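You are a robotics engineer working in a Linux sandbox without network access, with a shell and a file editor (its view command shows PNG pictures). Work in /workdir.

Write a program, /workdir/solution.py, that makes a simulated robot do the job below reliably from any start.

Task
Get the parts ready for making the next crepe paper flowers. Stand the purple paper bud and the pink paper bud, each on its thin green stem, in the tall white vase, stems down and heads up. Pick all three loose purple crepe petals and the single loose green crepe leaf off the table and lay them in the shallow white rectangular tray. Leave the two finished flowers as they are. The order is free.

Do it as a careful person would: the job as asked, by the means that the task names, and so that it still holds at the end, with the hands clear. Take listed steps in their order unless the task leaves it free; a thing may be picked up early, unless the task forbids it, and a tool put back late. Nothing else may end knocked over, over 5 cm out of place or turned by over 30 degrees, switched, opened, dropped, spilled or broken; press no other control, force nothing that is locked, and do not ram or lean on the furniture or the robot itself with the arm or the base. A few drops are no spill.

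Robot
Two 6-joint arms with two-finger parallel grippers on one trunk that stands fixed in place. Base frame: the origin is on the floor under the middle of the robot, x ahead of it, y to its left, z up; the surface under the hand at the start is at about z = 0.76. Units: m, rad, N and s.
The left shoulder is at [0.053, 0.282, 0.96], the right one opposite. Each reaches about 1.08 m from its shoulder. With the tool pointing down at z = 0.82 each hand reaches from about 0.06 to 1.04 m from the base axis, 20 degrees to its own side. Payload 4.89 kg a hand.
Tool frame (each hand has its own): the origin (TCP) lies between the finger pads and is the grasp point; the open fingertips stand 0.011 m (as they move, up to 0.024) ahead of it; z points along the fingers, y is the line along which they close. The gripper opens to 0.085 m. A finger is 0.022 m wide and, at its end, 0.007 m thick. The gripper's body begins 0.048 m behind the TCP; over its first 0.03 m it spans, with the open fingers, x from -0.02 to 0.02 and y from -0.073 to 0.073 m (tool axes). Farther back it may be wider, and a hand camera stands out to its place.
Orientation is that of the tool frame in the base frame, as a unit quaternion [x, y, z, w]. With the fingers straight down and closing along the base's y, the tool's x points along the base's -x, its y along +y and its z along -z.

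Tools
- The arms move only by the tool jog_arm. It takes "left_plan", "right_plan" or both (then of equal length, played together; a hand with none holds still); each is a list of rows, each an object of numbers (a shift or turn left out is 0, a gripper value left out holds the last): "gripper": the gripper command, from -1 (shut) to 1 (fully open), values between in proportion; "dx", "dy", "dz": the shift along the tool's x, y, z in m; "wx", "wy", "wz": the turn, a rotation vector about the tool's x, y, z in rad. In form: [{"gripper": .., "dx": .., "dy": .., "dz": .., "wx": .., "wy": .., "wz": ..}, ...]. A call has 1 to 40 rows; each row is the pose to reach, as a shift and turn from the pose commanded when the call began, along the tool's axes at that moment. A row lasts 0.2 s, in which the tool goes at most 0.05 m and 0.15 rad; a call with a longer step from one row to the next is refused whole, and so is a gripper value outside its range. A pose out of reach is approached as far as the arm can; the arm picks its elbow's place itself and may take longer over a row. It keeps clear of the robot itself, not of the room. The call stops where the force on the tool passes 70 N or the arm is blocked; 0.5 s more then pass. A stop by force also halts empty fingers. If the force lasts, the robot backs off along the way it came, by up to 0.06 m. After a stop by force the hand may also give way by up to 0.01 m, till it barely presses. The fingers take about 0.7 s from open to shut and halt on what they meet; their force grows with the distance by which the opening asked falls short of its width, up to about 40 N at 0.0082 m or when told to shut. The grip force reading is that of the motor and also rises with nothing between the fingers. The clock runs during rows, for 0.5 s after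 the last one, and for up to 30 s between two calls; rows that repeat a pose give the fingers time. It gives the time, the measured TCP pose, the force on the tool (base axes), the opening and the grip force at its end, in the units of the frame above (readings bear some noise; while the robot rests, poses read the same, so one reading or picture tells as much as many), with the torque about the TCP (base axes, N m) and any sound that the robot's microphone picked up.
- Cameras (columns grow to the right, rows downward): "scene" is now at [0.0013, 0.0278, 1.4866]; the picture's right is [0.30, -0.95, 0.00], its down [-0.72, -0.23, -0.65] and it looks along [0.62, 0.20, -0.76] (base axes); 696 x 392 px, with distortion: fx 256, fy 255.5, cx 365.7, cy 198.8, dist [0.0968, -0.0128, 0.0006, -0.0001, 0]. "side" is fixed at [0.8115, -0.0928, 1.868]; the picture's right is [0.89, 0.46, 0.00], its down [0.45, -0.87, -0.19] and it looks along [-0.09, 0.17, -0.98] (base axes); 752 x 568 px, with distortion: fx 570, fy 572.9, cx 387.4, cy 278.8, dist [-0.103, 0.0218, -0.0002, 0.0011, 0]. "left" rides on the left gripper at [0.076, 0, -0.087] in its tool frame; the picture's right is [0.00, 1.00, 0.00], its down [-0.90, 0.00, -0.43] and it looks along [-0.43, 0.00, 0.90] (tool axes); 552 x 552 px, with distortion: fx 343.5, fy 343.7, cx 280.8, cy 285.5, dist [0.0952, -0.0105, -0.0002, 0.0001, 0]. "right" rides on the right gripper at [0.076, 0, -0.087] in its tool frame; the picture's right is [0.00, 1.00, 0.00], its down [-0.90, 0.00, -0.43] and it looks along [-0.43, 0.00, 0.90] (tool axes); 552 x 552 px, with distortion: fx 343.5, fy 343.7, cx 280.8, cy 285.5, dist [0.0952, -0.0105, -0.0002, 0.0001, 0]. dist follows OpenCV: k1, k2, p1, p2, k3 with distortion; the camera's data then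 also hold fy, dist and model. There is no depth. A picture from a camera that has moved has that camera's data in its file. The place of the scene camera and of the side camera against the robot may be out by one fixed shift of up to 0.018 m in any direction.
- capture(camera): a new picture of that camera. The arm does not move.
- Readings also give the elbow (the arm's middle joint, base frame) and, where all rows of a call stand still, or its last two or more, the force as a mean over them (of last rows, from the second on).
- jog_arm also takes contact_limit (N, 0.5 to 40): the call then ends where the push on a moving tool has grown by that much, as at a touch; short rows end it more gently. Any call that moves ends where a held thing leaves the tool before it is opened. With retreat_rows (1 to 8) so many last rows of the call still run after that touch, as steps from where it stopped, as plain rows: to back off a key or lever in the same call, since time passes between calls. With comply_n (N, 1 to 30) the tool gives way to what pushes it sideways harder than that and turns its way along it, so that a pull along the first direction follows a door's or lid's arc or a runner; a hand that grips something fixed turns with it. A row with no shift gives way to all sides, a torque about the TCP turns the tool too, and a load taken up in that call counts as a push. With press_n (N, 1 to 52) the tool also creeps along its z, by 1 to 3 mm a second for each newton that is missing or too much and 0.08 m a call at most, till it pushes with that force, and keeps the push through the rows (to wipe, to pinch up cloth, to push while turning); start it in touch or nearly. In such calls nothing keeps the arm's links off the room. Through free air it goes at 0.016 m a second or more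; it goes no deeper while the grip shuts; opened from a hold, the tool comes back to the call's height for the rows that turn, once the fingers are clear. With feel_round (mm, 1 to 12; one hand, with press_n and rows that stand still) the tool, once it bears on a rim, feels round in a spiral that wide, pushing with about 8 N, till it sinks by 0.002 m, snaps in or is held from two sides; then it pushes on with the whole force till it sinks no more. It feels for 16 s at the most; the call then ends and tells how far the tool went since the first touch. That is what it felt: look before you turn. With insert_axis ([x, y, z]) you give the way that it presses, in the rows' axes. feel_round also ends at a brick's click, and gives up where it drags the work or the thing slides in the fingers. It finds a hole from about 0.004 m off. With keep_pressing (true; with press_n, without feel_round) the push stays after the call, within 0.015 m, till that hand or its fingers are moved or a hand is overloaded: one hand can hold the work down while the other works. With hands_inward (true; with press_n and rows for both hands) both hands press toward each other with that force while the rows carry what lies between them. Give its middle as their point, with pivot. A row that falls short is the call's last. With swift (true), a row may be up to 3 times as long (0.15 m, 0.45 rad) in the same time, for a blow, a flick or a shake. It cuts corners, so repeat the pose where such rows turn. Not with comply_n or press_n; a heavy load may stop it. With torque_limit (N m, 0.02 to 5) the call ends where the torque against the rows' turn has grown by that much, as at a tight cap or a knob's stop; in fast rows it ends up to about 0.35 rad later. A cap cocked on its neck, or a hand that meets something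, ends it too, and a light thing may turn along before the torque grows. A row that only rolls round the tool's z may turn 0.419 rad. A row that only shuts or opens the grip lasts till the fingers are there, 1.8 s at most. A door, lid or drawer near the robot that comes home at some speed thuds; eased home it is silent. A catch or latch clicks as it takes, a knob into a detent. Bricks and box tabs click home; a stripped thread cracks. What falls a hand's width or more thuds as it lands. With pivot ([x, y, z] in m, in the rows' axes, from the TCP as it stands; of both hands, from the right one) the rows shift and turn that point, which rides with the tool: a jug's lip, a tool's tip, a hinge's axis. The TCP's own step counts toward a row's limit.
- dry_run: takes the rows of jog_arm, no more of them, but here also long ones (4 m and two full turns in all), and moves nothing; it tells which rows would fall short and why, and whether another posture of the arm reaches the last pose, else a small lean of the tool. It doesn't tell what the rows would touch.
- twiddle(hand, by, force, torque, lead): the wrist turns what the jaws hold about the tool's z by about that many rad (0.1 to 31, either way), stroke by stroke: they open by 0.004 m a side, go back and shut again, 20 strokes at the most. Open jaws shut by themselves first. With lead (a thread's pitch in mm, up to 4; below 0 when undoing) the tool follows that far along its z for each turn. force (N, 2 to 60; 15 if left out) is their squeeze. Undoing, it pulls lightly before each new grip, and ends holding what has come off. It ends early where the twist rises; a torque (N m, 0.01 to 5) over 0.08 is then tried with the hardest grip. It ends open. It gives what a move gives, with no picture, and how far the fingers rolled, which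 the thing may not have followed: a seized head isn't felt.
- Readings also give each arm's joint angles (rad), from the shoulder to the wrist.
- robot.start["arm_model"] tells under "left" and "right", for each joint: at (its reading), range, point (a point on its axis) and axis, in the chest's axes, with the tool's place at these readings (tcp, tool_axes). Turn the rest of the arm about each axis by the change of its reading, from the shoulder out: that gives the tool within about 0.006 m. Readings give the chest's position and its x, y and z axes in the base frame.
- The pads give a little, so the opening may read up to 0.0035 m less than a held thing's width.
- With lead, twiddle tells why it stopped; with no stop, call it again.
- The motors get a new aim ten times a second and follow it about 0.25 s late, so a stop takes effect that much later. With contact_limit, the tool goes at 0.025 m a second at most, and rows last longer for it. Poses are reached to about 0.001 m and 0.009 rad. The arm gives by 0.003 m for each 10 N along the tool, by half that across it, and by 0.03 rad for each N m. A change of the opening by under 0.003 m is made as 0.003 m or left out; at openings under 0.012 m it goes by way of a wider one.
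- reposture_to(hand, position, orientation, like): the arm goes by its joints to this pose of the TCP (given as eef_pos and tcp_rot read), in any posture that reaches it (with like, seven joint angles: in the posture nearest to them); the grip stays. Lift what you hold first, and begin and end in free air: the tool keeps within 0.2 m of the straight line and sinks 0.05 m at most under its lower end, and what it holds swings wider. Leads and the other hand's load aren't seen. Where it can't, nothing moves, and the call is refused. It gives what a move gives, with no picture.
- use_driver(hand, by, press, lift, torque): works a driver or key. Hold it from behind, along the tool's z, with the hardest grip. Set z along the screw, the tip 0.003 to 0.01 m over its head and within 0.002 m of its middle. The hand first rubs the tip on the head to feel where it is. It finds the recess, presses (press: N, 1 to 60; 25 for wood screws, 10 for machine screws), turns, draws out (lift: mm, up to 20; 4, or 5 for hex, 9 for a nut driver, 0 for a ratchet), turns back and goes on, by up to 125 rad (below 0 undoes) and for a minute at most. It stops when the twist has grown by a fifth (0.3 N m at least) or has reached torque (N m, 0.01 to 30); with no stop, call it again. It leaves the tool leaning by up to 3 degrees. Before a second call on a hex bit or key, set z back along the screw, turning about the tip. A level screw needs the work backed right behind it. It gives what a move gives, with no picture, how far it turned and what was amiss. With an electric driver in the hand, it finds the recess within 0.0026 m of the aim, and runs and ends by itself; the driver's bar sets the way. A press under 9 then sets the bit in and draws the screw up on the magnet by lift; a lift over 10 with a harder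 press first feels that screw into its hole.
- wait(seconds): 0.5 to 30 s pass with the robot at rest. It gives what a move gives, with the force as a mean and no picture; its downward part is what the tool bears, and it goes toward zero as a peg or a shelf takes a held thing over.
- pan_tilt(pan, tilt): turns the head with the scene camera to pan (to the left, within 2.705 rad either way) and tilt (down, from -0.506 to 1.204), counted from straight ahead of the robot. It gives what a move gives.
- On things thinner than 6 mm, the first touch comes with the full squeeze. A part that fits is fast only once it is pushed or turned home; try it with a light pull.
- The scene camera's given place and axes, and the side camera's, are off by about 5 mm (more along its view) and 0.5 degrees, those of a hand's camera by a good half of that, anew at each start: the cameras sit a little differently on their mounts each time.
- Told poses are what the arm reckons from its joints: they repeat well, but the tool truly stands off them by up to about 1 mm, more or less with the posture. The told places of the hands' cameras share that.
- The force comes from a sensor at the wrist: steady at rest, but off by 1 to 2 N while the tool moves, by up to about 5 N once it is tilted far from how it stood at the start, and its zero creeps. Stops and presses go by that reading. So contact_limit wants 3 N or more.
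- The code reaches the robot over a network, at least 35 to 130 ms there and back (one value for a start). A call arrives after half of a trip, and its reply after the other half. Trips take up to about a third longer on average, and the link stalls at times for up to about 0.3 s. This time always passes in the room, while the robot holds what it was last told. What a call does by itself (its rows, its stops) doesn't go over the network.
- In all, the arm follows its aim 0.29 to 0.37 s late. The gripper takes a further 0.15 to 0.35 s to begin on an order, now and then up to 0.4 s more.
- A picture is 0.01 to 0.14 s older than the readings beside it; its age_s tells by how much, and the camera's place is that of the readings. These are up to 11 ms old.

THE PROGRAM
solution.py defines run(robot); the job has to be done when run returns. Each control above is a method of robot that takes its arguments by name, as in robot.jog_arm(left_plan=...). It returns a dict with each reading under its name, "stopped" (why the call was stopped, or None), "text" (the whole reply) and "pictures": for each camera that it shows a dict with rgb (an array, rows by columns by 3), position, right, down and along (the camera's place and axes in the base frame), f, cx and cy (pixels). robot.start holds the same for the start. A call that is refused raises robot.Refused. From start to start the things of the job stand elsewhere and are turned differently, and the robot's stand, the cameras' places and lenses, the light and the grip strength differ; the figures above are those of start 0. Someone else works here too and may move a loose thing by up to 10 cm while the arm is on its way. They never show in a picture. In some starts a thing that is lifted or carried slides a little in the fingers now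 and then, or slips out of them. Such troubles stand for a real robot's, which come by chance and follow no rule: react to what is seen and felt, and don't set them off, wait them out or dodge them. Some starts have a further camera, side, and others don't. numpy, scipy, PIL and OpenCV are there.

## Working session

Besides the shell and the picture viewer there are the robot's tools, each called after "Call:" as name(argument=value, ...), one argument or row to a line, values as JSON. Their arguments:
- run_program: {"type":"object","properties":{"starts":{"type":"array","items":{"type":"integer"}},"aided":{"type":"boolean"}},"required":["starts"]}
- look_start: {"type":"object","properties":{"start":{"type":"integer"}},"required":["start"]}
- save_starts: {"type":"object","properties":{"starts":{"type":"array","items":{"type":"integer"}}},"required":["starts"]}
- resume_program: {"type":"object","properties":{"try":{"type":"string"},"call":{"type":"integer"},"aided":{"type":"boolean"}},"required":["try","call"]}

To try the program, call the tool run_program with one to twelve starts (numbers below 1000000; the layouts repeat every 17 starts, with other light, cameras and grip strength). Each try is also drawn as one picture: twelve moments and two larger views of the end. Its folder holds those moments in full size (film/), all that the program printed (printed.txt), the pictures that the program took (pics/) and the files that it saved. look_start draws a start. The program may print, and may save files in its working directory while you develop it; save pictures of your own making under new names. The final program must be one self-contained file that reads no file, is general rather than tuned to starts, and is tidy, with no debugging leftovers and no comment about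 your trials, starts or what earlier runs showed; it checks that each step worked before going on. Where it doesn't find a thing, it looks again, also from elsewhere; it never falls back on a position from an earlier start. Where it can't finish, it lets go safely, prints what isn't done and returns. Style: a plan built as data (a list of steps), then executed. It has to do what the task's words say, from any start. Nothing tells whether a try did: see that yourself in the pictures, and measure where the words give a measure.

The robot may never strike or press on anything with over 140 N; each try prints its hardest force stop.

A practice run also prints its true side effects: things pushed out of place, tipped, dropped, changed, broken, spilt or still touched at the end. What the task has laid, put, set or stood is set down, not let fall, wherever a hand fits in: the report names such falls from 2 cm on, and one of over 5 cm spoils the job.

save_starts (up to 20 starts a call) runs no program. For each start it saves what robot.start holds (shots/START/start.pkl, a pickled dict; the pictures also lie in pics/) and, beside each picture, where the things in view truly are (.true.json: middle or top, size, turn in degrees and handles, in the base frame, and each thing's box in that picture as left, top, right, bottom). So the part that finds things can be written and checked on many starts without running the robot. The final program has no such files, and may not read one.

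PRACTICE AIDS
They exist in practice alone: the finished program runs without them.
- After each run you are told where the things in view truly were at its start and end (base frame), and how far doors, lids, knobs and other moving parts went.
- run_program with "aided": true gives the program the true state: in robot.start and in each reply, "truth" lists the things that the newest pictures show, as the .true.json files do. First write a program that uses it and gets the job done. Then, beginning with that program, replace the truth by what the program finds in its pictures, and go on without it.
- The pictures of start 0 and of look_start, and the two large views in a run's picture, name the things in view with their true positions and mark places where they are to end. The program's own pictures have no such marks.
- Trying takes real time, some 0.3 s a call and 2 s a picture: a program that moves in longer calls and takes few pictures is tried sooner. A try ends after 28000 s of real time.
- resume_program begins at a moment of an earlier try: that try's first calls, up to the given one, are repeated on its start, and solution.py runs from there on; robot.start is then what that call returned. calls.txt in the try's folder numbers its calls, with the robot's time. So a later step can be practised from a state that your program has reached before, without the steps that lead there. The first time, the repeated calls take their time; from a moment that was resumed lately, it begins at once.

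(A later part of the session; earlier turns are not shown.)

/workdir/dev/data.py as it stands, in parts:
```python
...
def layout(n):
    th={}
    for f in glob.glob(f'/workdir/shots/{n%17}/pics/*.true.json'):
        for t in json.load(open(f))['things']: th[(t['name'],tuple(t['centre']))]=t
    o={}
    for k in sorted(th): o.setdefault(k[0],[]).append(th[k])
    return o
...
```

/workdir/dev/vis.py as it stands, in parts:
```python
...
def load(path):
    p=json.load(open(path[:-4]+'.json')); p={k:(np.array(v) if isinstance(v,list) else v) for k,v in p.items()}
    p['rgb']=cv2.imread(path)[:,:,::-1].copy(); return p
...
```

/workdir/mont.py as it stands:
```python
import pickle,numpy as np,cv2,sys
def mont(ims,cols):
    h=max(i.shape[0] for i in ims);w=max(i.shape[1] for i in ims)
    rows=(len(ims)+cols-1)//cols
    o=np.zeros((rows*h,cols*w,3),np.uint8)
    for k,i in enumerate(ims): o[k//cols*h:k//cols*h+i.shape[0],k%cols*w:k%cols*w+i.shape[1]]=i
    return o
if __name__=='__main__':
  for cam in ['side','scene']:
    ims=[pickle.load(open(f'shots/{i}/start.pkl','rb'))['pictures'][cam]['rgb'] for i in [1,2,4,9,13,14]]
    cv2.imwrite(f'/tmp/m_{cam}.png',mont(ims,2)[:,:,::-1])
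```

```bash
cd /workdir && cat src/b_see.py
```

```text
# ---------------------------------------------------------------- seeing

Tray = namedtuple("Tray", "middle yaw")
Piece = namedtuple("Piece", "middle axis length width outline")
Bud = namedtuple("Bud", "middle axis")


def on_bud(bud, along):
    """The point of a bud that lies so far from the lower end of its stem."""
    return bud.middle + np.multiply.outer(np.asarray(along) - BUD_LENGTH / 2, bud.axis)


class Picture:
    """A picture of a hand camera, sorted by colour, with the camera's geometry."""

    def __init__(self, data, opening):
        self.eye = np.array(data["position"], float)
        self.axes = np.array([data["right"], data["down"], data["along"]], float)
        self.focal = np.array([data["f"], data.get("fy", data["f"])], float)
        self.centre = np.array([data["cx"], data["cy"]], float)
        self.dist = np.array(data.get("dist", np.zeros(5)), float)
        rgb = cv2.GaussianBlur(np.asarray(data["rgb"], np.float32) / 255, (0, 0), 0.7)
        hue, saturation, value = cv2.split(cv2.cvtColor(rgb, cv2.COLOR_RGB2HSV))
        chroma = saturation * value
        self.masks = {
            "purple": (hue > 255) & (hue < 314) & (saturation < 0.7) & (chroma > 0.2),
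            "pink": (hue > 322) & (saturation > 0.5) & (chroma > 0.25),
            "green": (hue > 62) & (hue < 135) & (saturation > 0.3) & (chroma > 0.13),
            "white": (saturation < 0.25) & (value > 0.62),
            "coloured": (saturation > 0.36) & (value > 0.2) & ((hue < 150) | (hue > 250)),
        }
        self.grey = rgb.min(axis=2)
        self.neutral = ((saturation < 0.3) & (value > 0.3)).astype(np.float32)
        self.seen = ~self._own_hand(opening)

    def _own_hand(self, opening):
        """The pixels that the camera's own gripper covers."""
        half, tip = opening / 2, finger_reach(opening)
        pad = grid([-0.012, 0.012], [half - 0.001, half + 0.009], [tip + 0.002, tip - 0.04])
        link = np.vstack([grid([-0.018, 0.018], [half - 0.001, half + 0.027], [tip - 0.036]),
                          grid([-0.02, 0.02], [min(half, 0.03) - 0.001, 0.075], [-0.052])])
        palm = grid([-0.02, 0.02], [0.0, 0.075], [-0.052])
        tool_to_camera = np.array([[0, 1, 0], [-0.903, 0, -0.43], [-0.43, 0, 0.903]])
        mask = np.zeros(self.grey.shape, np.uint8)
        for part, side in product((pad, link, palm), (1, -1)):
            local = (part * [1, side, 1] - CAMERA_IN_TOOL) @ tool_to_camera.T
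            corners = local[:, :2] / local[:, 2:] * self.focal + self.centre
            cv2.fillConvexPoly(mask, cv2.convexHull(corners.astype(np.int32)), 1)
        return cv2.dilate(mask, np.ones((15, 15), np.uint8)) > 0

    def project(self, points):
        """The pixels of points (far outside the picture if out of view), and their depths."""
        local = (points - self.eye) @ self.axes.T
        depth = local[..., 2]
        xy = local[..., :2] / np.maximum(depth, 1e-3)[..., None]
        r2 = np.minimum(dot(xy, xy), 2.5)[..., None]
        return xy * (1 + self.dist[0] * r2 + self.dist[1] * r2 ** 2) * self.focal + self.centre, depth

    def lift(self, pixels, point, normal=UP):
        """Where the rays of pixels meet the plane through a point."""
        bent = (np.asarray(pixels, float) - self.centre) / self.focal
        xy = bent
        for _ in range(6):
            r2 = dot(xy, xy)[..., None]
            xy = bent / (1 + self.dist[0] * r2 + self.dist[1] * r2 ** 2)
        rays = xy @ self.axes[:2] + self.axes[2]
        return self.eye + rays * (((point - self.eye) @ normal) / (rays @ normal))[..., None]

    def sample(self, image, points):
        """The values of an image at the places of points; 0 outside the picture."""
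        pixels, _ = self.project(points)
        return map_coordinates(np.asarray(image, np.float32), [pixels[..., 1], pixels[..., 0]], order=1)

    def outlines(self, mask):
        contours, _ = cv2.findContours(mask.astype(np.uint8), cv2.RETR_EXTERNAL, cv2.CHAIN_APPROX_NONE)
        return [c[:, 0].astype(float) for c in contours if len(c) >= 12]

    def covered_by(self, loops, grow=0):
        """The pixels inside the hull of each set of points."""
        mask = np.zeros(self.grey.shape, np.uint8)
        for loop in loops:
            pixels, depth = self.project(loop)
            if depth.min() > 0.02:
                cv2.fillConvexPoly(mask, cv2.convexHull(np.rint(pixels).astype(np.int32)), 1)
        return cv2.dilate(mask, np.ones((2 * grow + 1,) * 2, np.uint8)) > 0


def shape_of(outline, normal=UP):
    """Area, centroid and long axis of a closed outline that lies in a plane."""
    first = unit(np.cross(normal, np.eye(3)[np.argmin(np.abs(normal))]))
    basis = np.array([first, np.cross(normal, first)])
    m = cv2.moments(((outline - outline[0]) @ basis.T * 1000).astype(np.float32))
    area = max(m["m00"], 1e-6)
    angle = 0.5 * np.arctan2(2 * m["mu11"], m["mu20"] - m["mu02"])
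    centroid = outline[0] + np.array([m["m10"], m["m01"]]) @ basis / area / 1000
    return area * 1e-6, centroid, np.array([np.cos(angle), np.sin(angle)]) @ basis


def find_pieces(picture, kind):
    """The loose petals or leaves that a picture shows whole."""
    paper, found = PAPERS[kind], []
    others = picture.masks["coloured"] & ~picture.masks["purple"] & ~picture.masks["green"]
    for pixels in picture.outlines(picture.masks[paper.colour] & picture.seen):
        outline = picture.lift(pixels, (TABLE + 0.003) * UP)
        area, centroid, axis = shape_of(outline)
        along, across = (outline - centroid) @ axis, (outline - centroid) @ np.cross(UP, axis)
        length, width = np.ptp(along), np.ptp(across)
        if not (0.85 < length / paper.length < 1.15 and 0.45 < width / paper.width < 1.3
                and 0.45 < area / paper.area < 1.3 and area > 0.5 * length * width):
            continue
        halo = centroid + (outline - centroid) + 0.007 * unit(outline - centroid)
        if picture.sample(picture.seen, halo).min() < 0.5:
            continue
        if kind == "leaf" and picture.sample(picture.masks["pink"] & others, halo).max() > 0.5:
            continue
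        middle = at_height(centroid + axis * (along.max() + along.min()) / 2, TABLE)
        found.append(Piece(middle, axis, length, width, outline))
    return found


def find_bud(picture, kind, point, normal):
    """The bud of this kind that lies in a plane: a head of its colour on a thin green line."""
    head_mask = picture.masks[BUDS[kind]] & picture.seen
    green = cv2.GaussianBlur(picture.masks["green"].astype(np.float32), (0, 0), 1.0)
    stem = np.linspace(0.02, HEAD_MIDDLE - 0.005, 40)[2:]
    best, best_score = None, 0.4
    for pixels in picture.outlines(head_mask):
        outline = picture.lift(pixels, point, normal)
        area, head, long_axis = shape_of(outline, normal)
        if not 0.0005 < area < 0.0019 or picture.project(head)[1] < 0:
            continue
        angles, offsets = grid(steps(np.pi, 0.006), steps(0.004, 0.001)).T
        down = (np.outer(np.cos(angles), long_axis) + np.outer(np.sin(angles), np.cross(normal, long_axis)))
        aside = np.cross(normal, down)[:, None]
        lines = head + offsets[:, None, None] * aside + stem[:, None] * down[:, None]
        flanks = picture.sample(green, lines + 0.008 * aside) + picture.sample(green, lines - 0.008 * aside)
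        shown = np.maximum(picture.sample(picture.seen, lines).sum(axis=1), 0.5 * len(stem))
        scores = (picture.sample(green, lines) - 0.6 * flanks).sum(axis=1) / shown
        scores[np.abs(np.cos(angles)) < 0.6] = 0
        k = np.argmax(scores)
        if scores[k] > best_score:
            axis = -down[k]
            middle = head + offsets[k] * aside[k, 0] - (HEAD_MIDDLE - BUD_LENGTH / 2) * axis
            best, best_score = Bud(middle, axis), scores[k]
    return best


def find_lying_bud(picture, kind):
    """The bud of this kind as it rests on the table, on its head and on the end of its stem."""
    bud = find_bud(picture, kind, (TABLE + 0.009) * UP, UP)
    if bud is None:
        return None
    end, head = picture.project(on_bud(bud, [0.0, HEAD_MIDDLE]))[0]
    end, head = picture.lift(end, (TABLE + STEM_RADIUS) * UP), picture.lift(head, (TABLE + 0.011) * UP)
    axis = unit(head - end)
    return Bud(head - (HEAD_MIDDLE - BUD_LENGTH / 2) * axis, axis)


def vase_rings(middle, count=24):
    """Circles round the vase at the heights of its profile."""
    ring = heading(np.linspace(0, 2 * np.pi, count, endpoint=False))
    return middle + VASE_HEIGHTS[:, None, None] * UP + VASE_RADII[:, None, None] * ring


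def vase_edge(picture, places):
    """Points on the vase with outward directions, and which of them lie on its outline."""
    points = vase_rings(np.zeros(3)).reshape(-1, 3) + at_height(places, TABLE)[:, None]
    outward = unit(level(vase_rings(np.zeros(3)).reshape(-1, 3)))
    rays = points - picture.eye
    on_outline = np.ones(points.shape[:2], bool)
    for height, radius in zip(VASE_HEIGHTS, VASE_RADII):
        crossing = picture.eye + rays * ((TABLE + height - picture.eye[2]) / rays[..., 2])[..., None]
        on_outline &= span(crossing - places[:, None]) > radius - 0.0008
    return points, outward, on_outline


def tray_rim(tray, inset=0.0):
    """Points along the tray's rim, and their outward directions."""
    sides = np.linspace(-0.8, 0.8, 12)
    local = np.vstack([grid([-1, 1], sides), grid(sides, [-1, 1])])
    outward = np.where(np.abs(local) == 1, local, 0.0)
    basis = np.stack([heading(tray.yaw), heading(tray.yaw + np.pi / 2)], axis=-2)
    middle = at_height(tray.middle, TABLE + TRAY_HEIGHT)[..., None, :]
    return middle + (local * TRAY_HALF - inset * outward) @ basis, outward @ basis


def tray_edge(picture, places):
    points, outward = tray_rim(Tray(places, places[:, 2]))
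    return points, outward, np.ones(points.shape[:2], bool)


def edge_match(pictures, edge, places, band):
    """How well white meets dark along a thing's outline at each place, and how much of it shows."""
    total, shown = np.zeros(len(places)), np.zeros(len(places))
    for picture in pictures:
        points, outward, on_outline = edge(picture, places)
        inner, outer = points - band * outward, points + band * outward
        weight = on_outline * picture.sample(picture.seen, outer) / on_outline.sum(axis=1, keepdims=True)
        step = picture.sample(picture.grey, inner) - picture.sample(picture.grey, outer)
        total += (weight * np.tanh(step / 0.15) * picture.sample(picture.neutral, inner)).sum(axis=1)
        shown += weight.sum(axis=1)
    return total / (shown + 0.15), shown


def fit_edge(pictures, edge, places, turn_step):
    """The best of the places (x, y, yaw) for a white thing, refined; None if none fits."""
    if not len(places):
        return None
    scores, _ = edge_match(pictures, edge, places, 0.007)
    best, best_score = None, 0.45
    for _ in range(3):
        place = places[np.argmax(scores)]
        scores[span(places - place) < 0.04] = -1
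        for step, band in ((0.003, 0.004), (0.001, 0.0025)):
            turns = steps(3, 1) * step * turn_step if turn_step else [0.0]
            near = place + grid(steps(3 * step, step), steps(3 * step, step), turns)
            fine, _ = edge_match(pictures, edge, near, band)
            place = near[np.argmax(fine)]
        if fine.max() > best_score:
            best, best_score = place, fine.max()
    return best


def where_shown(pictures, places, offsets, mask_of):
    """The places at which a mask holds at these offsets, in most of the pictures that show them."""
    points = at_height(places, TABLE)[:, None] + offsets
    hits = sum(p.sample(mask_of(p) & p.seen, points).sum(axis=1) for p in pictures)
    shown = sum(p.sample(p.seen, points).sum(axis=1) for p in pictures)
    return places[(shown > 0.4 * len(offsets)) & (hits > 0.6 * shown)]


def search_area(near, reach):
    """Places a centimetre apart: round a point, or all over the reachable part of the table."""
    if near is None:
        return grid(np.arange(0.25, 1.12, 0.01), np.arange(-0.75, 0.65, 0.01), [0.0])
    return level(near) + grid(steps(reach, 0.01), steps(reach, 0.01), [0.0])


def find_vase(pictures, near=None, reach=0.12):
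    """The middle of the vase's foot."""
    body = vase_rings(np.zeros(3), 6)[[1, 3, 5]].reshape(-1, 3) * [0.85, 0.85, 1]
    places = where_shown(pictures, search_area(near, reach), body, lambda p: (p.neutral > 0) & (p.grey > 0.42))
    place = fit_edge(pictures, vase_edge, places, 0)
    return None if place is None else at_height(place, TABLE)


def find_tray(pictures, near=None, reach=0.12):
    floor = grid(steps(0.04, 0.02), steps(0.04, 0.02), [TRAY_HEIGHT])
    places = where_shown(pictures, search_area(near, reach), floor,
                         lambda p: p.masks["white"] | p.masks["purple"] | p.masks["green"])
    places = where_shown(pictures, places, floor * [1.2, 1.2, 1],
                         lambda p: cv2.dilate(p.masks["white"].astype(np.uint8), np.ones((41, 41))) > 0)
    turned_places = (places[:, None] + np.outer(np.arange(0, np.pi, np.pi / 20), UP)).reshape(-1, 3)
    place = fit_edge(pictures, tray_edge, turned_places, 10)
    return None if place is None else Tray(at_height(place, TABLE), place[2])
```

```bash
cd /workdir && cat dev/xlib.py dev/vis.py dev/data.py dev/t_see.py dev/m.py; cat solution.py
```

```text
import numpy as np, cv2, time
from scipy.spatial.transform import Rotation as Rot
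np.set_printoptions(precision=4, suppress=True, linewidth=160)
def unit(v):
    v=np.asarray(v,float); return v/np.linalg.norm(v)
def frame(x,z):
    z=unit(z); x=np.asarray(x,float); x=unit(x-z*(x@z)); return np.column_stack([x,np.cross(z,x),z])
class X:
    def __init__(s,robot):
        s.r=robot; s.last=robot.start; s.n=0
    def pose(s,h):
        return np.array(s.last[h+'_eef_pos']),Rot.from_quat(s.last[h+'_tcp_rot']).as_matrix()
    def rep(s,h,tag=''):
        l=s.last
        print(tag,'t',l['t'],'p',l[h+'_eef_pos'],'F',l[h+'_contact_force'],'gap',l[h+'_finger_gap'],'gf',l[h+'_finger_force'],'stop',l['stopped'],list(l.get('pictures',{})))
    def jog(s,h,rows,tag='',**k):
        s.last=s.r.jog_arm(**{h+'_plan':rows},**k); s.rep(h,tag); return s.last
    def go(s,h,p,R=None,g=None,step=0.04,tag='go',**k):
        p0,R0=s.pose(h)
        R=R0 if R is None else R
        d=R0.T@(np.asarray(p)-p0); w=Rot.from_matrix(R0.T@R).as_rotvec()
        n=max(1,int(np.ceil(max(np.linalg.norm(d)/step,np.linalg.norm(w)/0.14))))
        rows=[]
        for i in range(1,n+1):
            a=d*i/n;b=w*i/n
            r=dict(dx=a[0],dy=a[1],dz=a[2],wx=b[0],wy=b[1],wz=b[2]); r={k_:float(v) for k_,v in r.items()}
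            if g is not None: r['gripper']=g
            rows.append(r)
        return s.jog(h,rows,tag,**k)
    def cap(s,c):
        r=s.r.capture(camera=c); return r['pictures'][c]
def G(w): return 2*w/0.085-1
def truth(robot,name):
    return [t for t in robot.start['truth'] if t['name']==name]
import numpy as np, cv2, json
def load(path):
    p=json.load(open(path[:-4]+'.json')); p={k:(np.array(v) if isinstance(v,list) else v) for k,v in p.items()}
    p['rgb']=cv2.imread(path)[:,:,::-1].copy(); return p
def proj(p,P):
    d=np.asarray(P,float)-p['position']; z=d@p['along']; x=d@p['right']/z; y=d@p['down']/z
    k1,k2,p1,p2,k3=p['dist']; r=x*x+y*y; s=1+k1*r+k2*r*r
    return np.stack([p['f']*(x*s+2*p1*x*y+p2*(r+2*x*x))+p['cx'],p['fy']*(y*s+p1*(r+2*y*y)+2*p2*x*y)+p['cy']],-1)
def rect(p,o,u,v,ur,vr,res=0.0005,grid=0.02,gam=1):
    a=np.arange(ur[0],ur[1],res); b=np.arange(vr[1],vr[0],-res)
    P=np.asarray(o)+a[None,:,None]*np.asarray(u)+b[:,None,None]*np.asarray(v)
    m=proj(p,P).astype(np.float32); im=cv2.remap(p['rgb'],m[...,0],m[...,1],cv2.INTER_CUBIC)
    im=((im/255.)**gam*255).astype(np.uint8)[:,:,::-1].copy(); ov=im.copy()
    for g in np.arange(np.ceil(ur[0]/grid),ur[1]/grid)*grid:
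        c=int(round((g-ur[0])/res)); cv2.line(ov,(c,0),(c,len(b)),(0,255,255),1); cv2.putText(im,'%d'%round(g*1000),(c-10,12),0,0.35,(0,0,255),1)
    for g in np.arange(np.ceil(vr[0]/grid),vr[1]/grid)*grid:
        c=int(round((vr[1]-g)/res)); cv2.line(ov,(0,c),(len(a),c),(0,255,255),1); cv2.putText(im,'%d'%round(g*1000),(0,c),0,0.35,(0,0,255),1)
    return cv2.addWeighted(im,0.75,ov,0.25,0)
import glob,json,sys,os,numpy as np
sys.path[:0]=['/workdir','/workdir/dev']
from vis import load,proj
def layout(n):
    th={}
    for f in glob.glob(f'/workdir/shots/{n%17}/pics/*.true.json'):
        for t in json.load(open(f))['things']: th[(t['name'],tuple(t['centre']))]=t
    o={}
    for k in sorted(th): o.setdefault(k[0],[]).append(th[k])
    return o
def surveys():
    for d in sorted(glob.glob('/workdir/runs/007_start*')):
        n=int(d.split('start')[-1])
        yield n,[load(f) for f in sorted(glob.glob(d+'/pics/*.png')) if '/000_' not in f]
def starts():
    for d in sorted(glob.glob('/workdir/shots/*'),key=lambda s:int(s.split('/')[-1])):
        yield int(d.split('/')[-1]),[load(d+f'/pics/000_{c}.png') for c in ('left','right')]
import sys,time; sys.path[:0]=['/workdir/dev']
from data import *; import sol as S, itertools, cv2
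np.set_printoptions(precision=1,suppress=True)
for n,ps in itertools.chain(surveys(),starts() if len(sys.argv)>1 else []):
    L=layout(n); t=time.time(); P=[S.Picture(p,0.085) for p in ps]
    v=S.find_vase(P); t1=time.time(); tr=S.find_tray(P); t2=time.time()
    s=f'{n} '
    if v is None: s+='vase NONE'
    else: s+='vase %s %.2f'%((v-L['tall vase'][0]['centre'])[:2]*1000,S.edge_match(P,S.vase_edge,v[None],0.0025)[0][0])
    T=L['petal tray'][0]
    if tr is None: s+=' tray NONE'
    else: s+=' tray %s %.1f %.2f'%((tr.middle-T['centre'])[:2]*1000,(np.degrees(tr.yaw)-T['yaw']+90)%180-90,S.edge_match(P,S.tray_edge,np.array([[*tr.middle[:2],tr.yaw]]),0.0025)[0][0])
    for k,nm in (('petal','crepe petal'),('leaf','crepe leaf')):
        F=[f for p in P for f in S.find_pieces(p,k)]; C=np.array([t['centre'] for t in L[nm]])
        d=np.array([S.span(C-f.middle) for f in F]).reshape(-1,len(C))
        s+=f' {k} {(d<0.02).sum(0)} fp{(d.min(1)>0.02).sum()} e{d.min(1).max()*1000 if len(d) else 0:.0f}'
        if len(F): s+=' %.0fx%.0f'%(np.median([f.length for f in F])*1000,np.median([f.width for f in F])*1000)
    for k,T in zip(S.BUDS,L['paper bud']):
        F=[b for b in (S.find_lying_bud(p,k) for p in P) if b is not None]
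        s+=f' {k[:3]} '+','.join('%.0f/%.1f'%(S.span(b.middle-T['centre'])*1000,np.degrees(S.bearing(b.axis))-T['yaw']) for b in F)
    print(s,'t %.1f %.1f %.1f'%(t1-t,t2-t1,time.time()-t2))
import sys,cv2,numpy as np,os
sys.path.insert(0,'/workdir')
from mont import mont
cols=int(sys.argv[1]); sc=float(sys.argv[2]); ims=[]
for f in sys.argv[3:]:
    i=cv2.imread(f); i=cv2.resize(i,None,fx=sc,fy=sc,interpolation=cv2.INTER_AREA)
    cv2.putText(i,os.path.basename(f)[:-4],(3,14),0,0.5,(0,255,255),1); ims.append(i)
cv2.imwrite('/tmp/m.png',mont(ims,cols))
import numpy as np, cv2, time
from scipy.spatial.transform import Rotation as Rot
np.set_printoptions(precision=4, suppress=True, linewidth=160)
def unit(v):
    v=np.asarray(v,float); return v/np.linalg.norm(v)
def frame(x,z):
    z=unit(z); x=np.asarray(x,float); x=unit(x-z*(x@z)); return np.column_stack([x,np.cross(z,x),z])
class X:
    def __init__(s,robot):
        s.r=robot; s.last=robot.start; s.n=0
    def pose(s,h):
        return np.array(s.last[h+'_eef_pos']),Rot.from_quat(s.last[h+'_tcp_rot']).as_matrix()
    def rep(s,h,tag=''):
        l=s.last
        print(tag,'t',l['t'],'p',l[h+'_eef_pos'],'F',l[h+'_contact_force'],'gap',l[h+'_finger_gap'],'gf',l[h+'_finger_force'],'stop',l['stopped'],list(l.get('pictures',{})))
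    def jog(s,h,rows,tag='',**k):
        s.last=s.r.jog_arm(**{h+'_plan':rows},**k); s.rep(h,tag); return s.last
    def go(s,h,p,R=None,g=None,step=0.04,tag='go',**k):
        p0,R0=s.pose(h)
        R=R0 if R is None else R
        d=R0.T@(np.asarray(p)-p0); w=Rot.from_matrix(R0.T@R).as_rotvec()
        n=max(1,int(np.ceil(max(np.linalg.norm(d)/step,np.linalg.norm(w)/0.14))))
        rows=[]
        for i in range(1,n+1):
            a=d*i/n;b=w*i/n
            r=dict(dx=a[0],dy=a[1],dz=a[2],wx=b[0],wy=b[1],wz=b[2]); r={k_:float(v) for k_,v in r.items()}
            if g is not None: r['gripper']=g
            rows.append(r)
        return s.jog(h,rows,tag,**k)
    def cap(s,c):
        r=s.r.capture(camera=c); return r['pictures'][c]
def G(w): return 2*w/0.085-1
def truth(robot,name):
    return [t for t in robot.start['truth'] if t['name']==name]
import json
def run(robot):
    x=X(robot); D=[0,0,-1]; T=[]
    def cap(c):
        r=robot.capture(camera=c); T.extend(r['truth'])
    x.go('left',[0.48,0.22,1.25],frame([-1,0,0],D),step=0.049); x.go('right',[0.48,-0.28,1.25],frame([-1,0,0],D),step=0.049); cap('left'); cap('right')
    R=frame([-1,0,0],[0.2,0,-1])
    x.go('left',[0.74,0.17,1.22],R,step=0.049); x.go('right',[0.74,-0.3,1.22],R,step=0.049); cap('left'); cap('right')
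    json.dump(T,open('truth.json','w'))
```

```bash
cd /workdir && cat dev/e4.py dev/e3.py; python3 - <<'E'
import pickle,numpy as np
s=pickle.load(open('shots/0/start.pkl','rb'))
for k,v in s.items():
    if k not in('pictures','text'): print(k,v)
print(s['text'][:1500])
E
cat runs/006_start0/printed.txt | head -80; nproc
```

```text
def state(x,name,p):
    T=[t for t in x.r.capture(camera='side')['truth'] if name in t['name']]
    if not T: print('   STATE none'); return
    t=min(T,key=lambda t:np.linalg.norm(np.array(t['centre'][:2])-p[:2])); print('   STATE',{k:v for k,v in t.items() if k not in('corners',)})
def run(robot):
    x=X(robot); D=[0,0,-1]; Z=np.array([0,0,1.])
    h='right'; c=np.array([0.875,-0.214,0.76]); R=frame([-1,0,0],D)
    x.go(h,c+[0,0,0.15],R,g=G(0.016)); x.cap(h)
    x.go(h,c+[0,0,0.04]); x.go(h,c+[0,0,0.01],R,step=0.004,contact_limit=3)
    x.go(h,x.pose(h)[0]+[-0.06,0,0],R,step=0.01,press_n=3,tag='drag'); x.cap(h)
    x.go(h,c+[-0.06,0,0.15]); x.cap(h)
    x.go(h,[0.5,-0.35,1.15]); state(x,'petal',c)
    # far pink bud, rolled grasp
    h='left'; ph=np.radians(15); z=np.array([np.sin(ph),0,-np.cos(ph)]); R=frame([0.017,1,0],z)
    s=np.array([0.975,0.14,0.7665]); p=s-0.021*z
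    x.go(h,p-0.12*z,R,g=G(0.016)); x.go(h,p-0.025*z,R); x.cap(h)
    x.go(h,p-0.012*Z,R,step=0.004,contact_limit=3); x.cap(h)
    x.jog(h,[{'gripper':-1}],'shut'); x.cap(h)
    x.go(h,p-0.15*z,R,step=0.02); x.cap(h)
    x.go(h,[0.7,0.2,1.15],R)
    H=np.array([0.62,0.0,1.17]); a=np.radians(55)
    zg=np.array([np.cos(a),-np.sin(a),0]); x.go(h,H-0.021*zg,frame(-Z,zg)); x.cap(h); print(x.last['left_joint angles'])
    th=np.radians(45); zr=np.array([np.cos(a)*np.cos(th),np.sin(a)*np.cos(th),-np.sin(th)]); Rr=frame(-Z,zr)
    q=H+(0.168-0.115)*Z-0.015*zr
    x.go('right',q-0.1*zr,Rr,g=G(0.035)); x.cap('right'); print(x.last['right_joint angles']); state(x,'bud',H)
    x.go('right',q,Rr,step=0.02); x.cap('right'); x.cap('left'); x.cap('scene'); x.rep('left')
    x.jog('right',[{'gripper':-1}],'shut'); x.rep('left')
    x.jog('left',[{'gripper':G(0.03)}],'open'); x.rep('right')
    x.go('left',H-0.2*zg,frame(-Z,zg)); x.cap('left'); x.cap('right'); state(x,'bud',H)
    x.go('left',[0.6,0.2,1.2],frame(-Z,[1,-0.5,-0.3]))
    V=np.array([0.99,-0.079,0.95]); a=np.radians(25)
    zr=np.array([np.cos(a)*np.cos(th),np.sin(a)*np.cos(th),-np.sin(th)]); Rr=frame(-Z,zr); f=np.array([np.cos(a),np.sin(a),0])
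    q=V+0.2*Z-0.015*zr
    x.go('right',q-0.08*f,Rr); x.cap('right'); x.cap('left'); print(x.last['right_joint angles'])
    x.go('right',q,Rr); x.cap('right');print(x.last['right_joint angles'])
    x.go('right',q-0.15*Z,Rr,step=0.02); x.cap('right')
    x.go('right',q-0.215*Z,Rr,step=0.004,contact_limit=3); x.cap('right'); x.cap('left')
    x.jog('right',[{'gripper':G(0.014)}],'open'); x.cap('right')
    x.go('right',x.pose('right')[0]-0.15*zr,Rr,step=0.02); x.cap('right'); x.cap('left'); state(x,'bud',V)
def state(x,p):
    T=[t for t in x.r.capture(camera='side')['truth'] if 'crepe' in t['name']]
    t=min(T,key=lambda t:np.linalg.norm(np.array(t['centre'][:2])-p[:2])); print('   STATE',t['centre'],t['top_z'],t['lies_open'])
def trial(x,h,p,R,w0,w1,f=3):
    print('TRIAL',p,w0,w1)
    x.go(h,p+[0,0,0.04],R,g=G(w0),tag='')
    x.go(h,p+[0,0,0.01],R,step=0.004,contact_limit=3)
    x.jog(h,[{'gripper':G(w)} for w in np.linspace(w0,w1,6)[1:]],'shut',press_n=f);x.cap(h)
    x.go(h,p+[0,0,0.15],R,step=0.02)
    x.go(h,p+[0,0.1,0.15],R);x.go(h,p+[0,0,0.15],R);x.cap(h)
    x.go(h,p+[0,0,0.03],R,step=0.02)
    x.jog(h,[{'gripper':G(w)} for w in np.linspace(w1,w0,4)[1:]])
    x.go(h,p+[0,0,0.12],R);x.cap(h)
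def run(robot):
    x=X(robot); D=[0,0,-1]
    h='left'; x.go('right',[0.5,-0.35,1.15])
    a=np.array([0.567,-0.068,0.76]); b=np.array([0.663,0.056,0.76]); c=np.array([0.737,-0.314,0.76]); d=np.array([0.5,-0.35,0.76])
    a,b,c,d=[q+[0.15,0.1,0] for q in (a,b,c,d)]
    x.go(h,a+[0,0,0.15],frame([-1,0.15,0],D))
    trial(x,h,a,frame([-1,0.15,0],D),0.062,0.036)
    trial(x,h,b,frame([-1,-0.08,0],D),0.062,0.026)
    x.go(h,[0.5,0.35,1.15],frame([-1,0,0],D)); state(x,a); state(x,b)
    h='right'
    x.go(h,d+[0,0,0.15],frame([-1,0,0],D))
    trial(x,h,d,frame([-1,0,0],D),0.046,0.02)
    x.go(h,c+[0,0,0.15],frame([-0.09,-1,0],D))
    trial(x,h,c,frame([-0.09,-1,0],D),0.062,0.016)
    x.go(h,[0.5,-0.45,1.15],frame([-1,0,0],D)); state(x,d); state(x,c)
stopped None
t 0.0
left_eef_pos [0.567, 0.26, 1.1814]
left_tcp_rot [0.0, 1.0, 0.0, 0.0]
left_contact_force [0.0, 0.0, 0.0]
left_moment [0.0, 0.0, 0.0]
left_finger_gap 0.0853
left_finger_force 0.0
left_joint angles [0.051, 0.056, 0.0, 1.414, 1.471, 1.571, 0.051]
left_elbow [0.084, 0.4119, 1.3841]
right_eef_pos [0.4564, -0.1309, 1.2065]
right_tcp_rot [0.0, 1.0, 0.0, 0.001]
right_contact_force [0.0, 0.0, 0.0]
right_moment [0.0, 0.0, 0.0]
right_finger_gap 0.0853
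right_finger_force 0.0
right_joint angles [0.354, -0.037, 0.0, 1.443, 1.408, 1.571, 0.354]
right_elbow [0.0431, -0.4191, 1.385]
chest position [-0.0001, -0.0, 0.9599]
chest axes [[1.0, 0.0, 0.0], [0.0, 1.0, 0.0], [0.0, 0.0, 1.0]]
head pan, tilt [0.307, 0.862]
arm_model {'left': {'at': [0.05079, 0.05672, 0.0, 1.41424, 1.47149, 1.57062, 0.05131], 'range': [[-2.96706, 2.96706], [-1.65806, 1.95477], [0.0, 0.0], [0.03491, 2.86234], [-1.15192, 4.76475], [-2.96706, 2.96706], [-3.05433, 3.05433]], 'point': [[0.06, 0.42, 0.0], [0.053, 0.2822, 0.0], [0.053, 0.2822, 0.0], [0.0837, 0.4118, 0.4243], [0.4732, 0.392, 0.4634], [0.4668, 0.2651, 0.4634], [0.5667, 0.26, 0.3635]], 'axis': [[0.0, 0.0, -1.0], [0.0508, 0.9987, 0.0], [0.0, 0.0, 0.0], [0.0508, 0.9987, 0.0], [-0.0508, -0.9987, 0.0], [0.9987, -0.0508, 0.0006], [-0.0006, 0.0002, 1.0]], 'slides': [False, False, False, False, False, False, False], 'tcp': [0.5668, 0.26, 0.2214], 'tool_axes': [[-1.0, -0.0006, -0.0006], [-0.0006, 1.0, -0.0002], [0.0006, -0.0002, -1.0]]}, 'right': {'at': [0.35395, -0.03595, 0.0, 1.44356, 1.409, 1.57097, 0.35413], 'range': [[-2.96706, 2.96706], [-1.65806, 1.95477], [0.0, 0.0], [0.03491, 2.86234], [-1.15192, 4.76475], [-2.96706, 2.96706], [-3.05433, 3.05433]], 'point': [[0.06, -0.42, 0.0], [0.0122, -0.2906, 0.0], [0.0122, -0.2906, 0.0], [0.0432, -0.4187, 0.4247], [0.4061, -0.2846, 0.4884], [0.362, -0.1655, 0.4884], [0.456, -0.1308, 0.3886]], 'axis': [[0.0, 0.0, 1.0], [-0.3467, 0.938, 0.0], [0.0, 0.0, 0.0], [-0.3467, 0.938, 0.0], [0.3467, -0.938, 0.0], [-0.938, -0.3467, -0.0015], [0.0015, 0.0003, -1.0]], 'slides': [False, False, False, False, False, False, False], 'tcp': [0.4562, -0.1308, 0.2465], 'tool_axes': [[-1.0, 0.0, -0.0015], [0.0, 1.0, 0.0003], [0.0015, 0.0003, -1.0]]}}
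t: 0.0
left_eef_pos: [0.567, 0.26, 1.1814]
left_tcp_rot: [0.0, 1.0, 0.0, 0.0]
left_contact_force: [0.0, 0.0, 0.0]
left_moment: [0.0, 0.0, 0.0]
left_finger_gap: 0.0853
left_finger_force: 0.0
left_joint angles: [0.051, 0.056, 0.0, 1.414, 1.471, 1.571, 0.051]
left_elbow: [0.084, 0.4119, 1.3841]
right_eef_pos: [0.4564, -0.1309, 1.2065]
right_tcp_rot: [0.0, 1.0, 0.0, 0.001]
right_contact_force: [0.0, 0.0, 0.0]
right_moment: [0.0, 0.0, 0.0]
right_finger_gap: 0.0853
right_finger_force: 0.0
right_joint angles: [0.354, -0.037, 0.0, 1.443, 1.408, 1.571, 0.354]
right_elbow: [0.0431, -0.4191, 1.385]
chest position: [-0.0001, -0.0, 0.9599]
chest axes: [[1.0, 0.0, 0.0], [0.0, 1.0, 0.0], [0.0, 0.0, 1.0]]
head pan, tilt: [0.307, 0.862]
go t 3.4 p [0.8746, -0.2139, 0.9099] F [0.0, 0.8, 0.4] gap 0.016 gf 0.0 stop None []
go t 4.9 p [0.8751, -0.2139, 0.7998] F [0.3, 0.7, 0.5] gap 0.016 gf 0.0 stop None []
go t 6.8 p [0.8752, -0.214, 0.7854] F [-1.0, 0.9, 1.6] gap 0.016 gf 0.1 stop stopped in row 6 (right hand): the force on the tool changed by as much as was asked; the commanded pose now lies on the row's line, as far along as the tool got []
drag t 9.0 p [0.8157, -0.214, 0.7853] F [1.5, 0.8, 2.5] gap 0.016 gf 0.1 stop None []
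go t 10.7 p [0.8151, -0.2142, 0.9094] F [0.1, -0.1, -0.5] gap 0.016 gf 0.1 stop None []
go t 13.8 p [0.4993, -0.35, 1.1491] F [-0.4, 1.0, 0.7] gap 0.016 gf 0.0 stop None []
   STATE {'name': 'crepe petal', 'centre': [0.828, -0.214, 0.761], 'top_z': 0.763, 'own_corners': [[0.815, -0.189, 0.761], [0.809, -0.229, 0.762], [0.844, -0.233, 0.762], [0.846, -0.192, 0.762]], 'lies_open': 1.0}
go t 17.1 p [0.9377, 0.1399, 0.9036] F [-0.5, -0.4, 0.3] gap 0.016 gf 0.0 stop None []
go t 18.5 p [0.9643, 0.1399, 0.8109] F [-0.5, 0.2, 0.1] gap 0.016 gf 0.1 stop None []
go t 21.1 p [0.9678, 0.1399, 0.7866] F [-1.1, 0.2, 0.6] gap 0.016 gf 0.0 stop stopped in row 9 (left hand): the force on the tool changed by as much as was asked; the commanded pose now lies on the row's line, as far along as the tool got []
shut t 22.8 p [0.9677, 0.1399, 0.7866] F [-0.4, 0.6, 0.4] gap 0.0048 gf 37.0 stop None []
go t 25.3 p [0.9308, 0.1396, 0.9313] F [0.0, 0.6, 0.0] gap 0.0048 gf 36.8 stop None []
go t 28.1 p [0.7006, 0.2007, 1.15] F [0.2, 0.0, -0.2] gap 0.0048 gf 36.8 stop None []
go t 31.3 p [0.6066, 0.0174, 1.1706] F [2.0, -0.6, 0.4] gap 0.0048 gf 36.6 stop None []
[0.166, 0.396, 0.0, 1.977, 3.946, 0.777, -0.002]
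go t 34.0 p [0.5727, -0.0663, 1.3046] F [-3.1, 0.3, -6.2] gap 0.0349 gf 0.0 stop None []
[0.187, -0.059, 0.0, 1.543, 2.105, 1.058, -0.602]
   STATE {'name': 'paper bud', 'centre': [0.619, 0.001, 1.178], 'size': [0.247, 0.024, 0.021], 'yaw': 132.0, 'tilt': 92, 'foot_top_z': [1.054, 1.302]}
go t 36.3 p [0.6143, -0.0085, 1.2338] F [-2.3, 0.6, -5.7] gap 0.0349 gf 0.1 stop None []
 t 36.3 p [0.6076, 0.0176, 1.1705] F [2.3, 0.0, 0.2] gap 0.0043 gf 36.3 stop None []
shut t 38.3 p [0.6138, -0.008, 1.2335] F [-5.3, 0.9, -5.4] gap 0.0048 gf 36.6 stop None []
 t 38.3 p [0.6082, 0.0172, 1.1704] F [4.5, -1.3, 0.6] gap 0.0043 gf 36.0 stop None []
open t 39.7 p [0.6069, 0.0167, 1.1704] F [2.3, -0.4, -0.1] gap 0.03 gf 0.0 stop None []
 t 39.7 p [0.6143, -0.0086, 1.2335] F [-3.5, 0.4, -5.3] gap 0.0048 gf 37.1 stop None []
go t 41.5 p [0.5067, 0.1642, 1.1697] F [2.4, -0.4, 0.1] gap 0.03 gf 0.0 stop None []
   STATE {'name': 'paper bud', 'centre': [0.62, 0.0, 1.178], 'size': [0.247, 0.024, 0.021], 'yaw': 6.0, 'tilt': 90, 'foot_top_z': [1.055, 1.302]}
go t 43.9 p [0.5993, 0.2001, 1.2002] F [1.1, 0.0, 0.2] gap 0.03 gf 0.1 stop None []
go t 46.5 p [0.9083, -0.1173, 1.1613] F [-2.8, 0.9, -4.9] gap 0.0048 gf 36.5 stop None []
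[0.136, 0.644, 0.0, 1.019, 2.426, 1.36, -0.213]
go t 48.0 p [0.9798, -0.0832, 1.1596] F [-2.8, 0.8, -5.1] gap 0.0048 gf 36.7 stop None []
[0.166, 0.913, 0.0, 0.552, 2.231, 1.379, -0.19]
go t 50.5 p [0.981, -0.0839, 1.0116] F [-3.1, 1.2, -5.4] gap 0.0048 gf 37.1 stop None []
go t 54.9 p [0.9817, -0.0834, 0.9498] F [-2.0, 1.6, -4.5] gap 0.0048 gf 36.5 stop stopped in row 17 (right hand): the force on the tool changed by as much as was asked; the commanded pose now lies on the row's line, as far along as the tool got []
open t 57.3 p [0.9807, -0.0836, 0.9512] F [-1.9, 1.7, -2.9] gap 0.014 gf 0.0 stop None []
go t 59.8 p [0.885, -0.1288, 1.0558] F [-2.5, 1.0, -5.7] gap 0.014 gf 0.0 stop None []
   STATE {'name': 'paper bud', 'centre': [0.992, -0.094, 0.89], 'size': [0.247, 0.024, 0.021], 'yaw': -49.0, 'tilt': 82, 'foot_top_z': [0.766, 1.014]}
2
```

View /workdir/start0/pics/000_side.png

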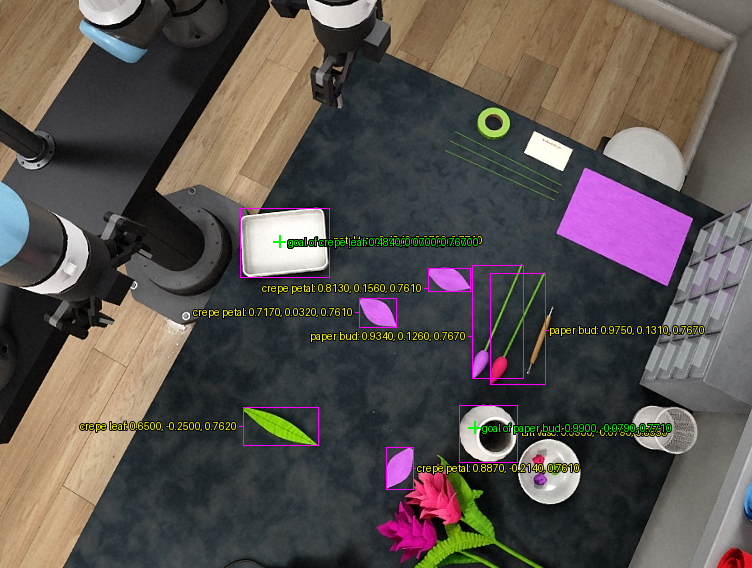

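```bash
cd /workdir && ls runs/007_start34/pics runs/006_start0 runs/006_start0/pics && python3 dev/m.py 2 1 runs/007_start34/pics/00[1-9]*_{left,right}.png 2>&1 | tail -2
```

```text
runs/006_start0:
calls.txt
film
film.png
pics
printed.txt
solution.py

runs/006_start0/pics:
000_left.json
000_left.png
000_right.json
000_right.png
000_scene.json
000_scene.png
000_side.json
000_side.png
002_right.json
002_right.png
007_right.json
007_right.png
009_right.json
009_right.png
012_side.json
012_side.png
015_left.json
015_left.png
018_left.json
018_left.png
020_left.json
020_left.png
022_left.json
022_left.png
026_left.json
026_left.png
029_right.json
029_right.png
030_side.json
030_side.png
032_right.json
032_right.png
033_left.json
033_left.png
034_scene.json
034_scene.png
038_left.json
038_left.png
039_right.json
039_right.png
041_side.json
041_side.png
044_right.json
044_right.png
045_left.json
045_left.png
048_right.json
048_right.png
050_right.json
050_right.png
053_right.json
053_right.png
054_left.json
054_left.png
056_right.json
056_right.png
058_right.json
058_right.png
060_left.json
060_left.png
061_side.json
061_side.png

runs/007_start34/pics:
000_left.json
000_left.png
000_right.json
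000_right.png
000_scene.json
000_scene.png
000_side.json
000_side.png
003_left.json
003_left.png
004_right.json
004_right.png
008_left.json
008_left.png
009_right.json
009_right.png
```

View /tmp/m.png

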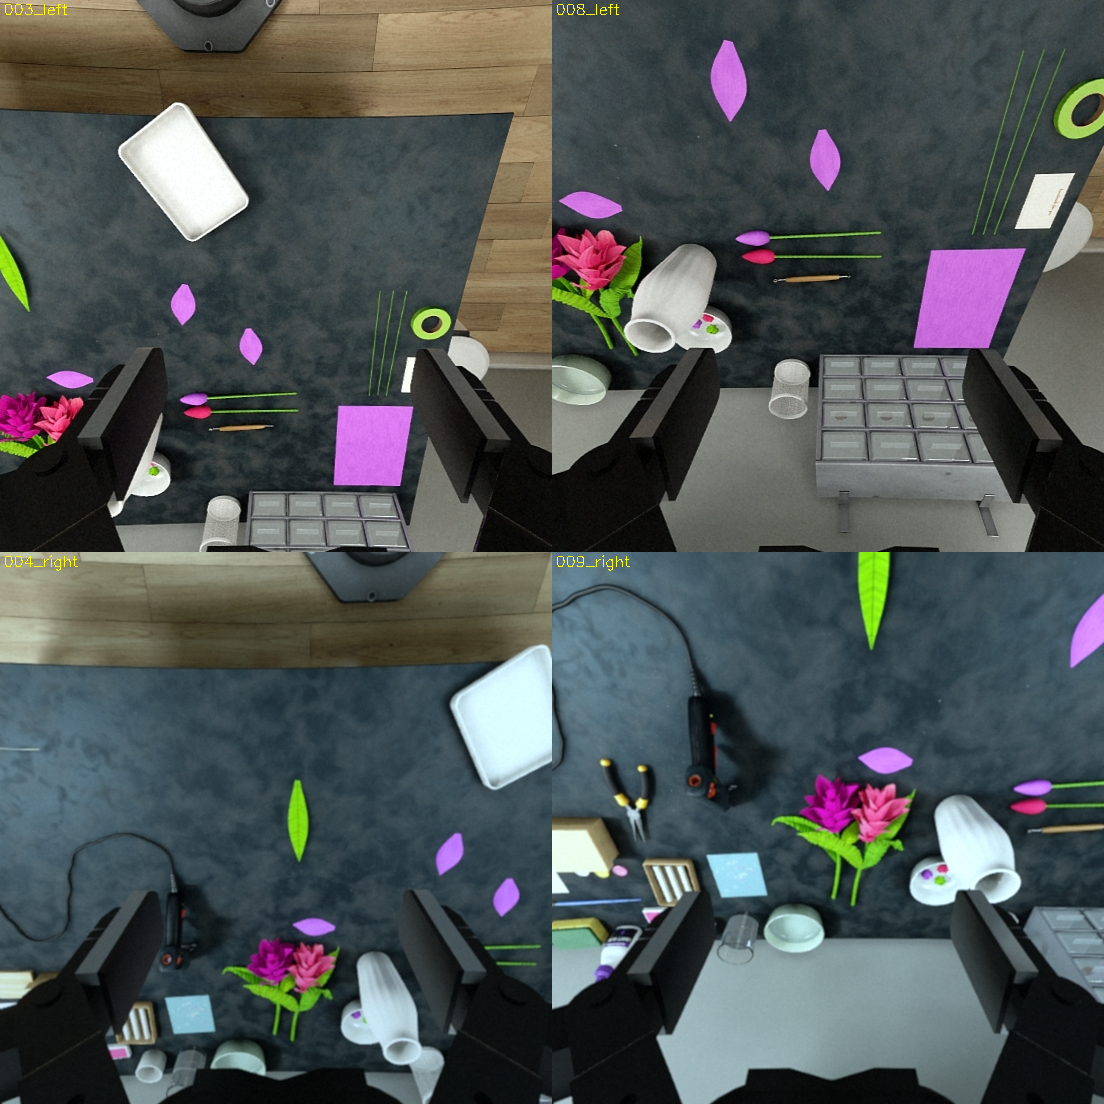

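```bash
cd /workdir && python3 - <<'E'
import sys; sys.path[:0]=['dev']
from data import *
for n in range(17):
    L=layout(n)
    f=lambda t:'(%.3f,%.3f)'%tuple(t['centre'][:2])
    print(n,'vase',f(L['tall vase'][0]),'tray',f(L['petal tray'][0]),L['petal tray'][0]['yaw'],'leaf',f(L['crepe leaf'][0]),'pet',*[f(t) for t in L['crepe petal']],'buds',*[f(t) for t in L['paper bud']])
print(layout(0).keys())
E
```

```text
0 vase (0.990,-0.079) tray (0.484,0.070) -147.0 leaf (0.650,-0.250) pet (0.717,0.032) (0.813,0.156) (0.887,-0.214) buds (0.934,0.126) (0.975,0.131)
1 vase (0.660,-0.251) tray (0.537,0.050) -5.0 leaf (0.600,-0.400) pet (0.667,-0.118) (0.763,0.006) (0.837,-0.364) buds (0.884,-0.024) (0.925,-0.019)
2 vase (0.735,-0.237) tray (0.475,-0.082) -18.0 leaf (0.600,-0.350) pet (0.667,-0.068) (0.763,0.056) (0.837,-0.314) buds (0.884,0.026) (0.925,0.031)
3 vase (0.784,-0.054) tray (0.449,0.130) 52.0 leaf (0.600,-0.300) pet (0.667,-0.018) (0.763,0.106) (0.837,-0.264) buds (0.884,0.076) (0.925,0.081)
4 vase (0.676,-0.106) tray (0.467,0.100) -82.0 leaf (0.550,-0.250) pet (0.617,0.032) (0.713,0.156) (0.787,-0.214) buds (0.834,0.126) (0.875,0.131)
5 vase (0.657,-0.103) tray (0.417,0.156) -35.0 leaf (0.550,-0.200) pet (0.617,0.082) (0.713,0.206) (0.787,-0.164) buds (0.834,0.176) (0.875,0.181)
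6 vase (0.768,-0.057) tray (0.541,-0.017) -16.0 leaf (0.650,-0.250) pet (0.717,0.032) (0.813,0.156) (0.887,-0.214) buds (0.934,0.126) (0.975,0.131)
7 vase (0.791,-0.155) tray (0.558,0.065) 111.0 leaf (0.650,-0.250) pet (0.717,0.032) (0.813,0.156) (0.887,-0.214) buds (0.934,0.126) (0.975,0.131)
8 vase (0.673,-0.144) tray (0.555,0.212) 25.0 leaf (0.550,-0.250) pet (0.617,0.032) (0.713,0.156) (0.787,-0.214) buds (0.834,0.126) (0.875,0.131)
9 vase (0.858,-0.219) tray (0.524,-0.248) -12.0 leaf (0.500,-0.400) pet (0.567,-0.118) (0.663,0.006) (0.737,-0.364) buds (0.784,-0.024) (0.825,-0.019)
10 vase (0.726,-0.331) tray (0.482,-0.087) 77.0 leaf (0.550,-0.250) pet (0.617,0.032) (0.713,0.156) (0.787,-0.214) buds (0.834,0.126) (0.875,0.131)
11 vase (0.698,-0.195) tray (0.502,0.059) 3.0 leaf (0.600,-0.350) pet (0.667,-0.068) (0.763,0.056) (0.837,-0.314) buds (0.884,0.026) (0.925,0.031)
12 vase (0.680,-0.151) tray (0.427,0.141) 22.0 leaf (0.600,-0.300) pet (0.667,-0.018) (0.763,0.106) (0.837,-0.264) buds (0.884,0.076) (0.925,0.081)
13 vase (0.425,-0.149) tray (0.486,0.072) -113.0 leaf (0.500,-0.350) pet (0.567,-0.068) (0.663,0.056) (0.737,-0.314) buds (0.784,0.026) (0.825,0.031)
14 vase (0.775,0.021) tray (0.521,-0.122) -64.0 leaf (0.600,-0.300) pet (0.667,-0.018) (0.763,0.106) (0.837,-0.264) buds (0.884,0.076) (0.925,0.081)
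15 vase (0.801,-0.055) tray (0.546,0.106) -167.0 leaf (0.600,-0.350) pet (0.667,-0.068) (0.763,0.056) (0.837,-0.314) buds (0.884,0.026) (0.925,0.031)
16 vase (0.678,-0.233) tray (0.418,0.096) -62.0 leaf (0.600,-0.350) pet (0.667,-0.068) (0.763,0.056) (0.837,-0.314) buds (0.884,0.026) (0.925,0.031)
dict_keys(['crepe leaf', 'crepe petal', 'paper bud', 'petal tray', 'tall vase'])
```

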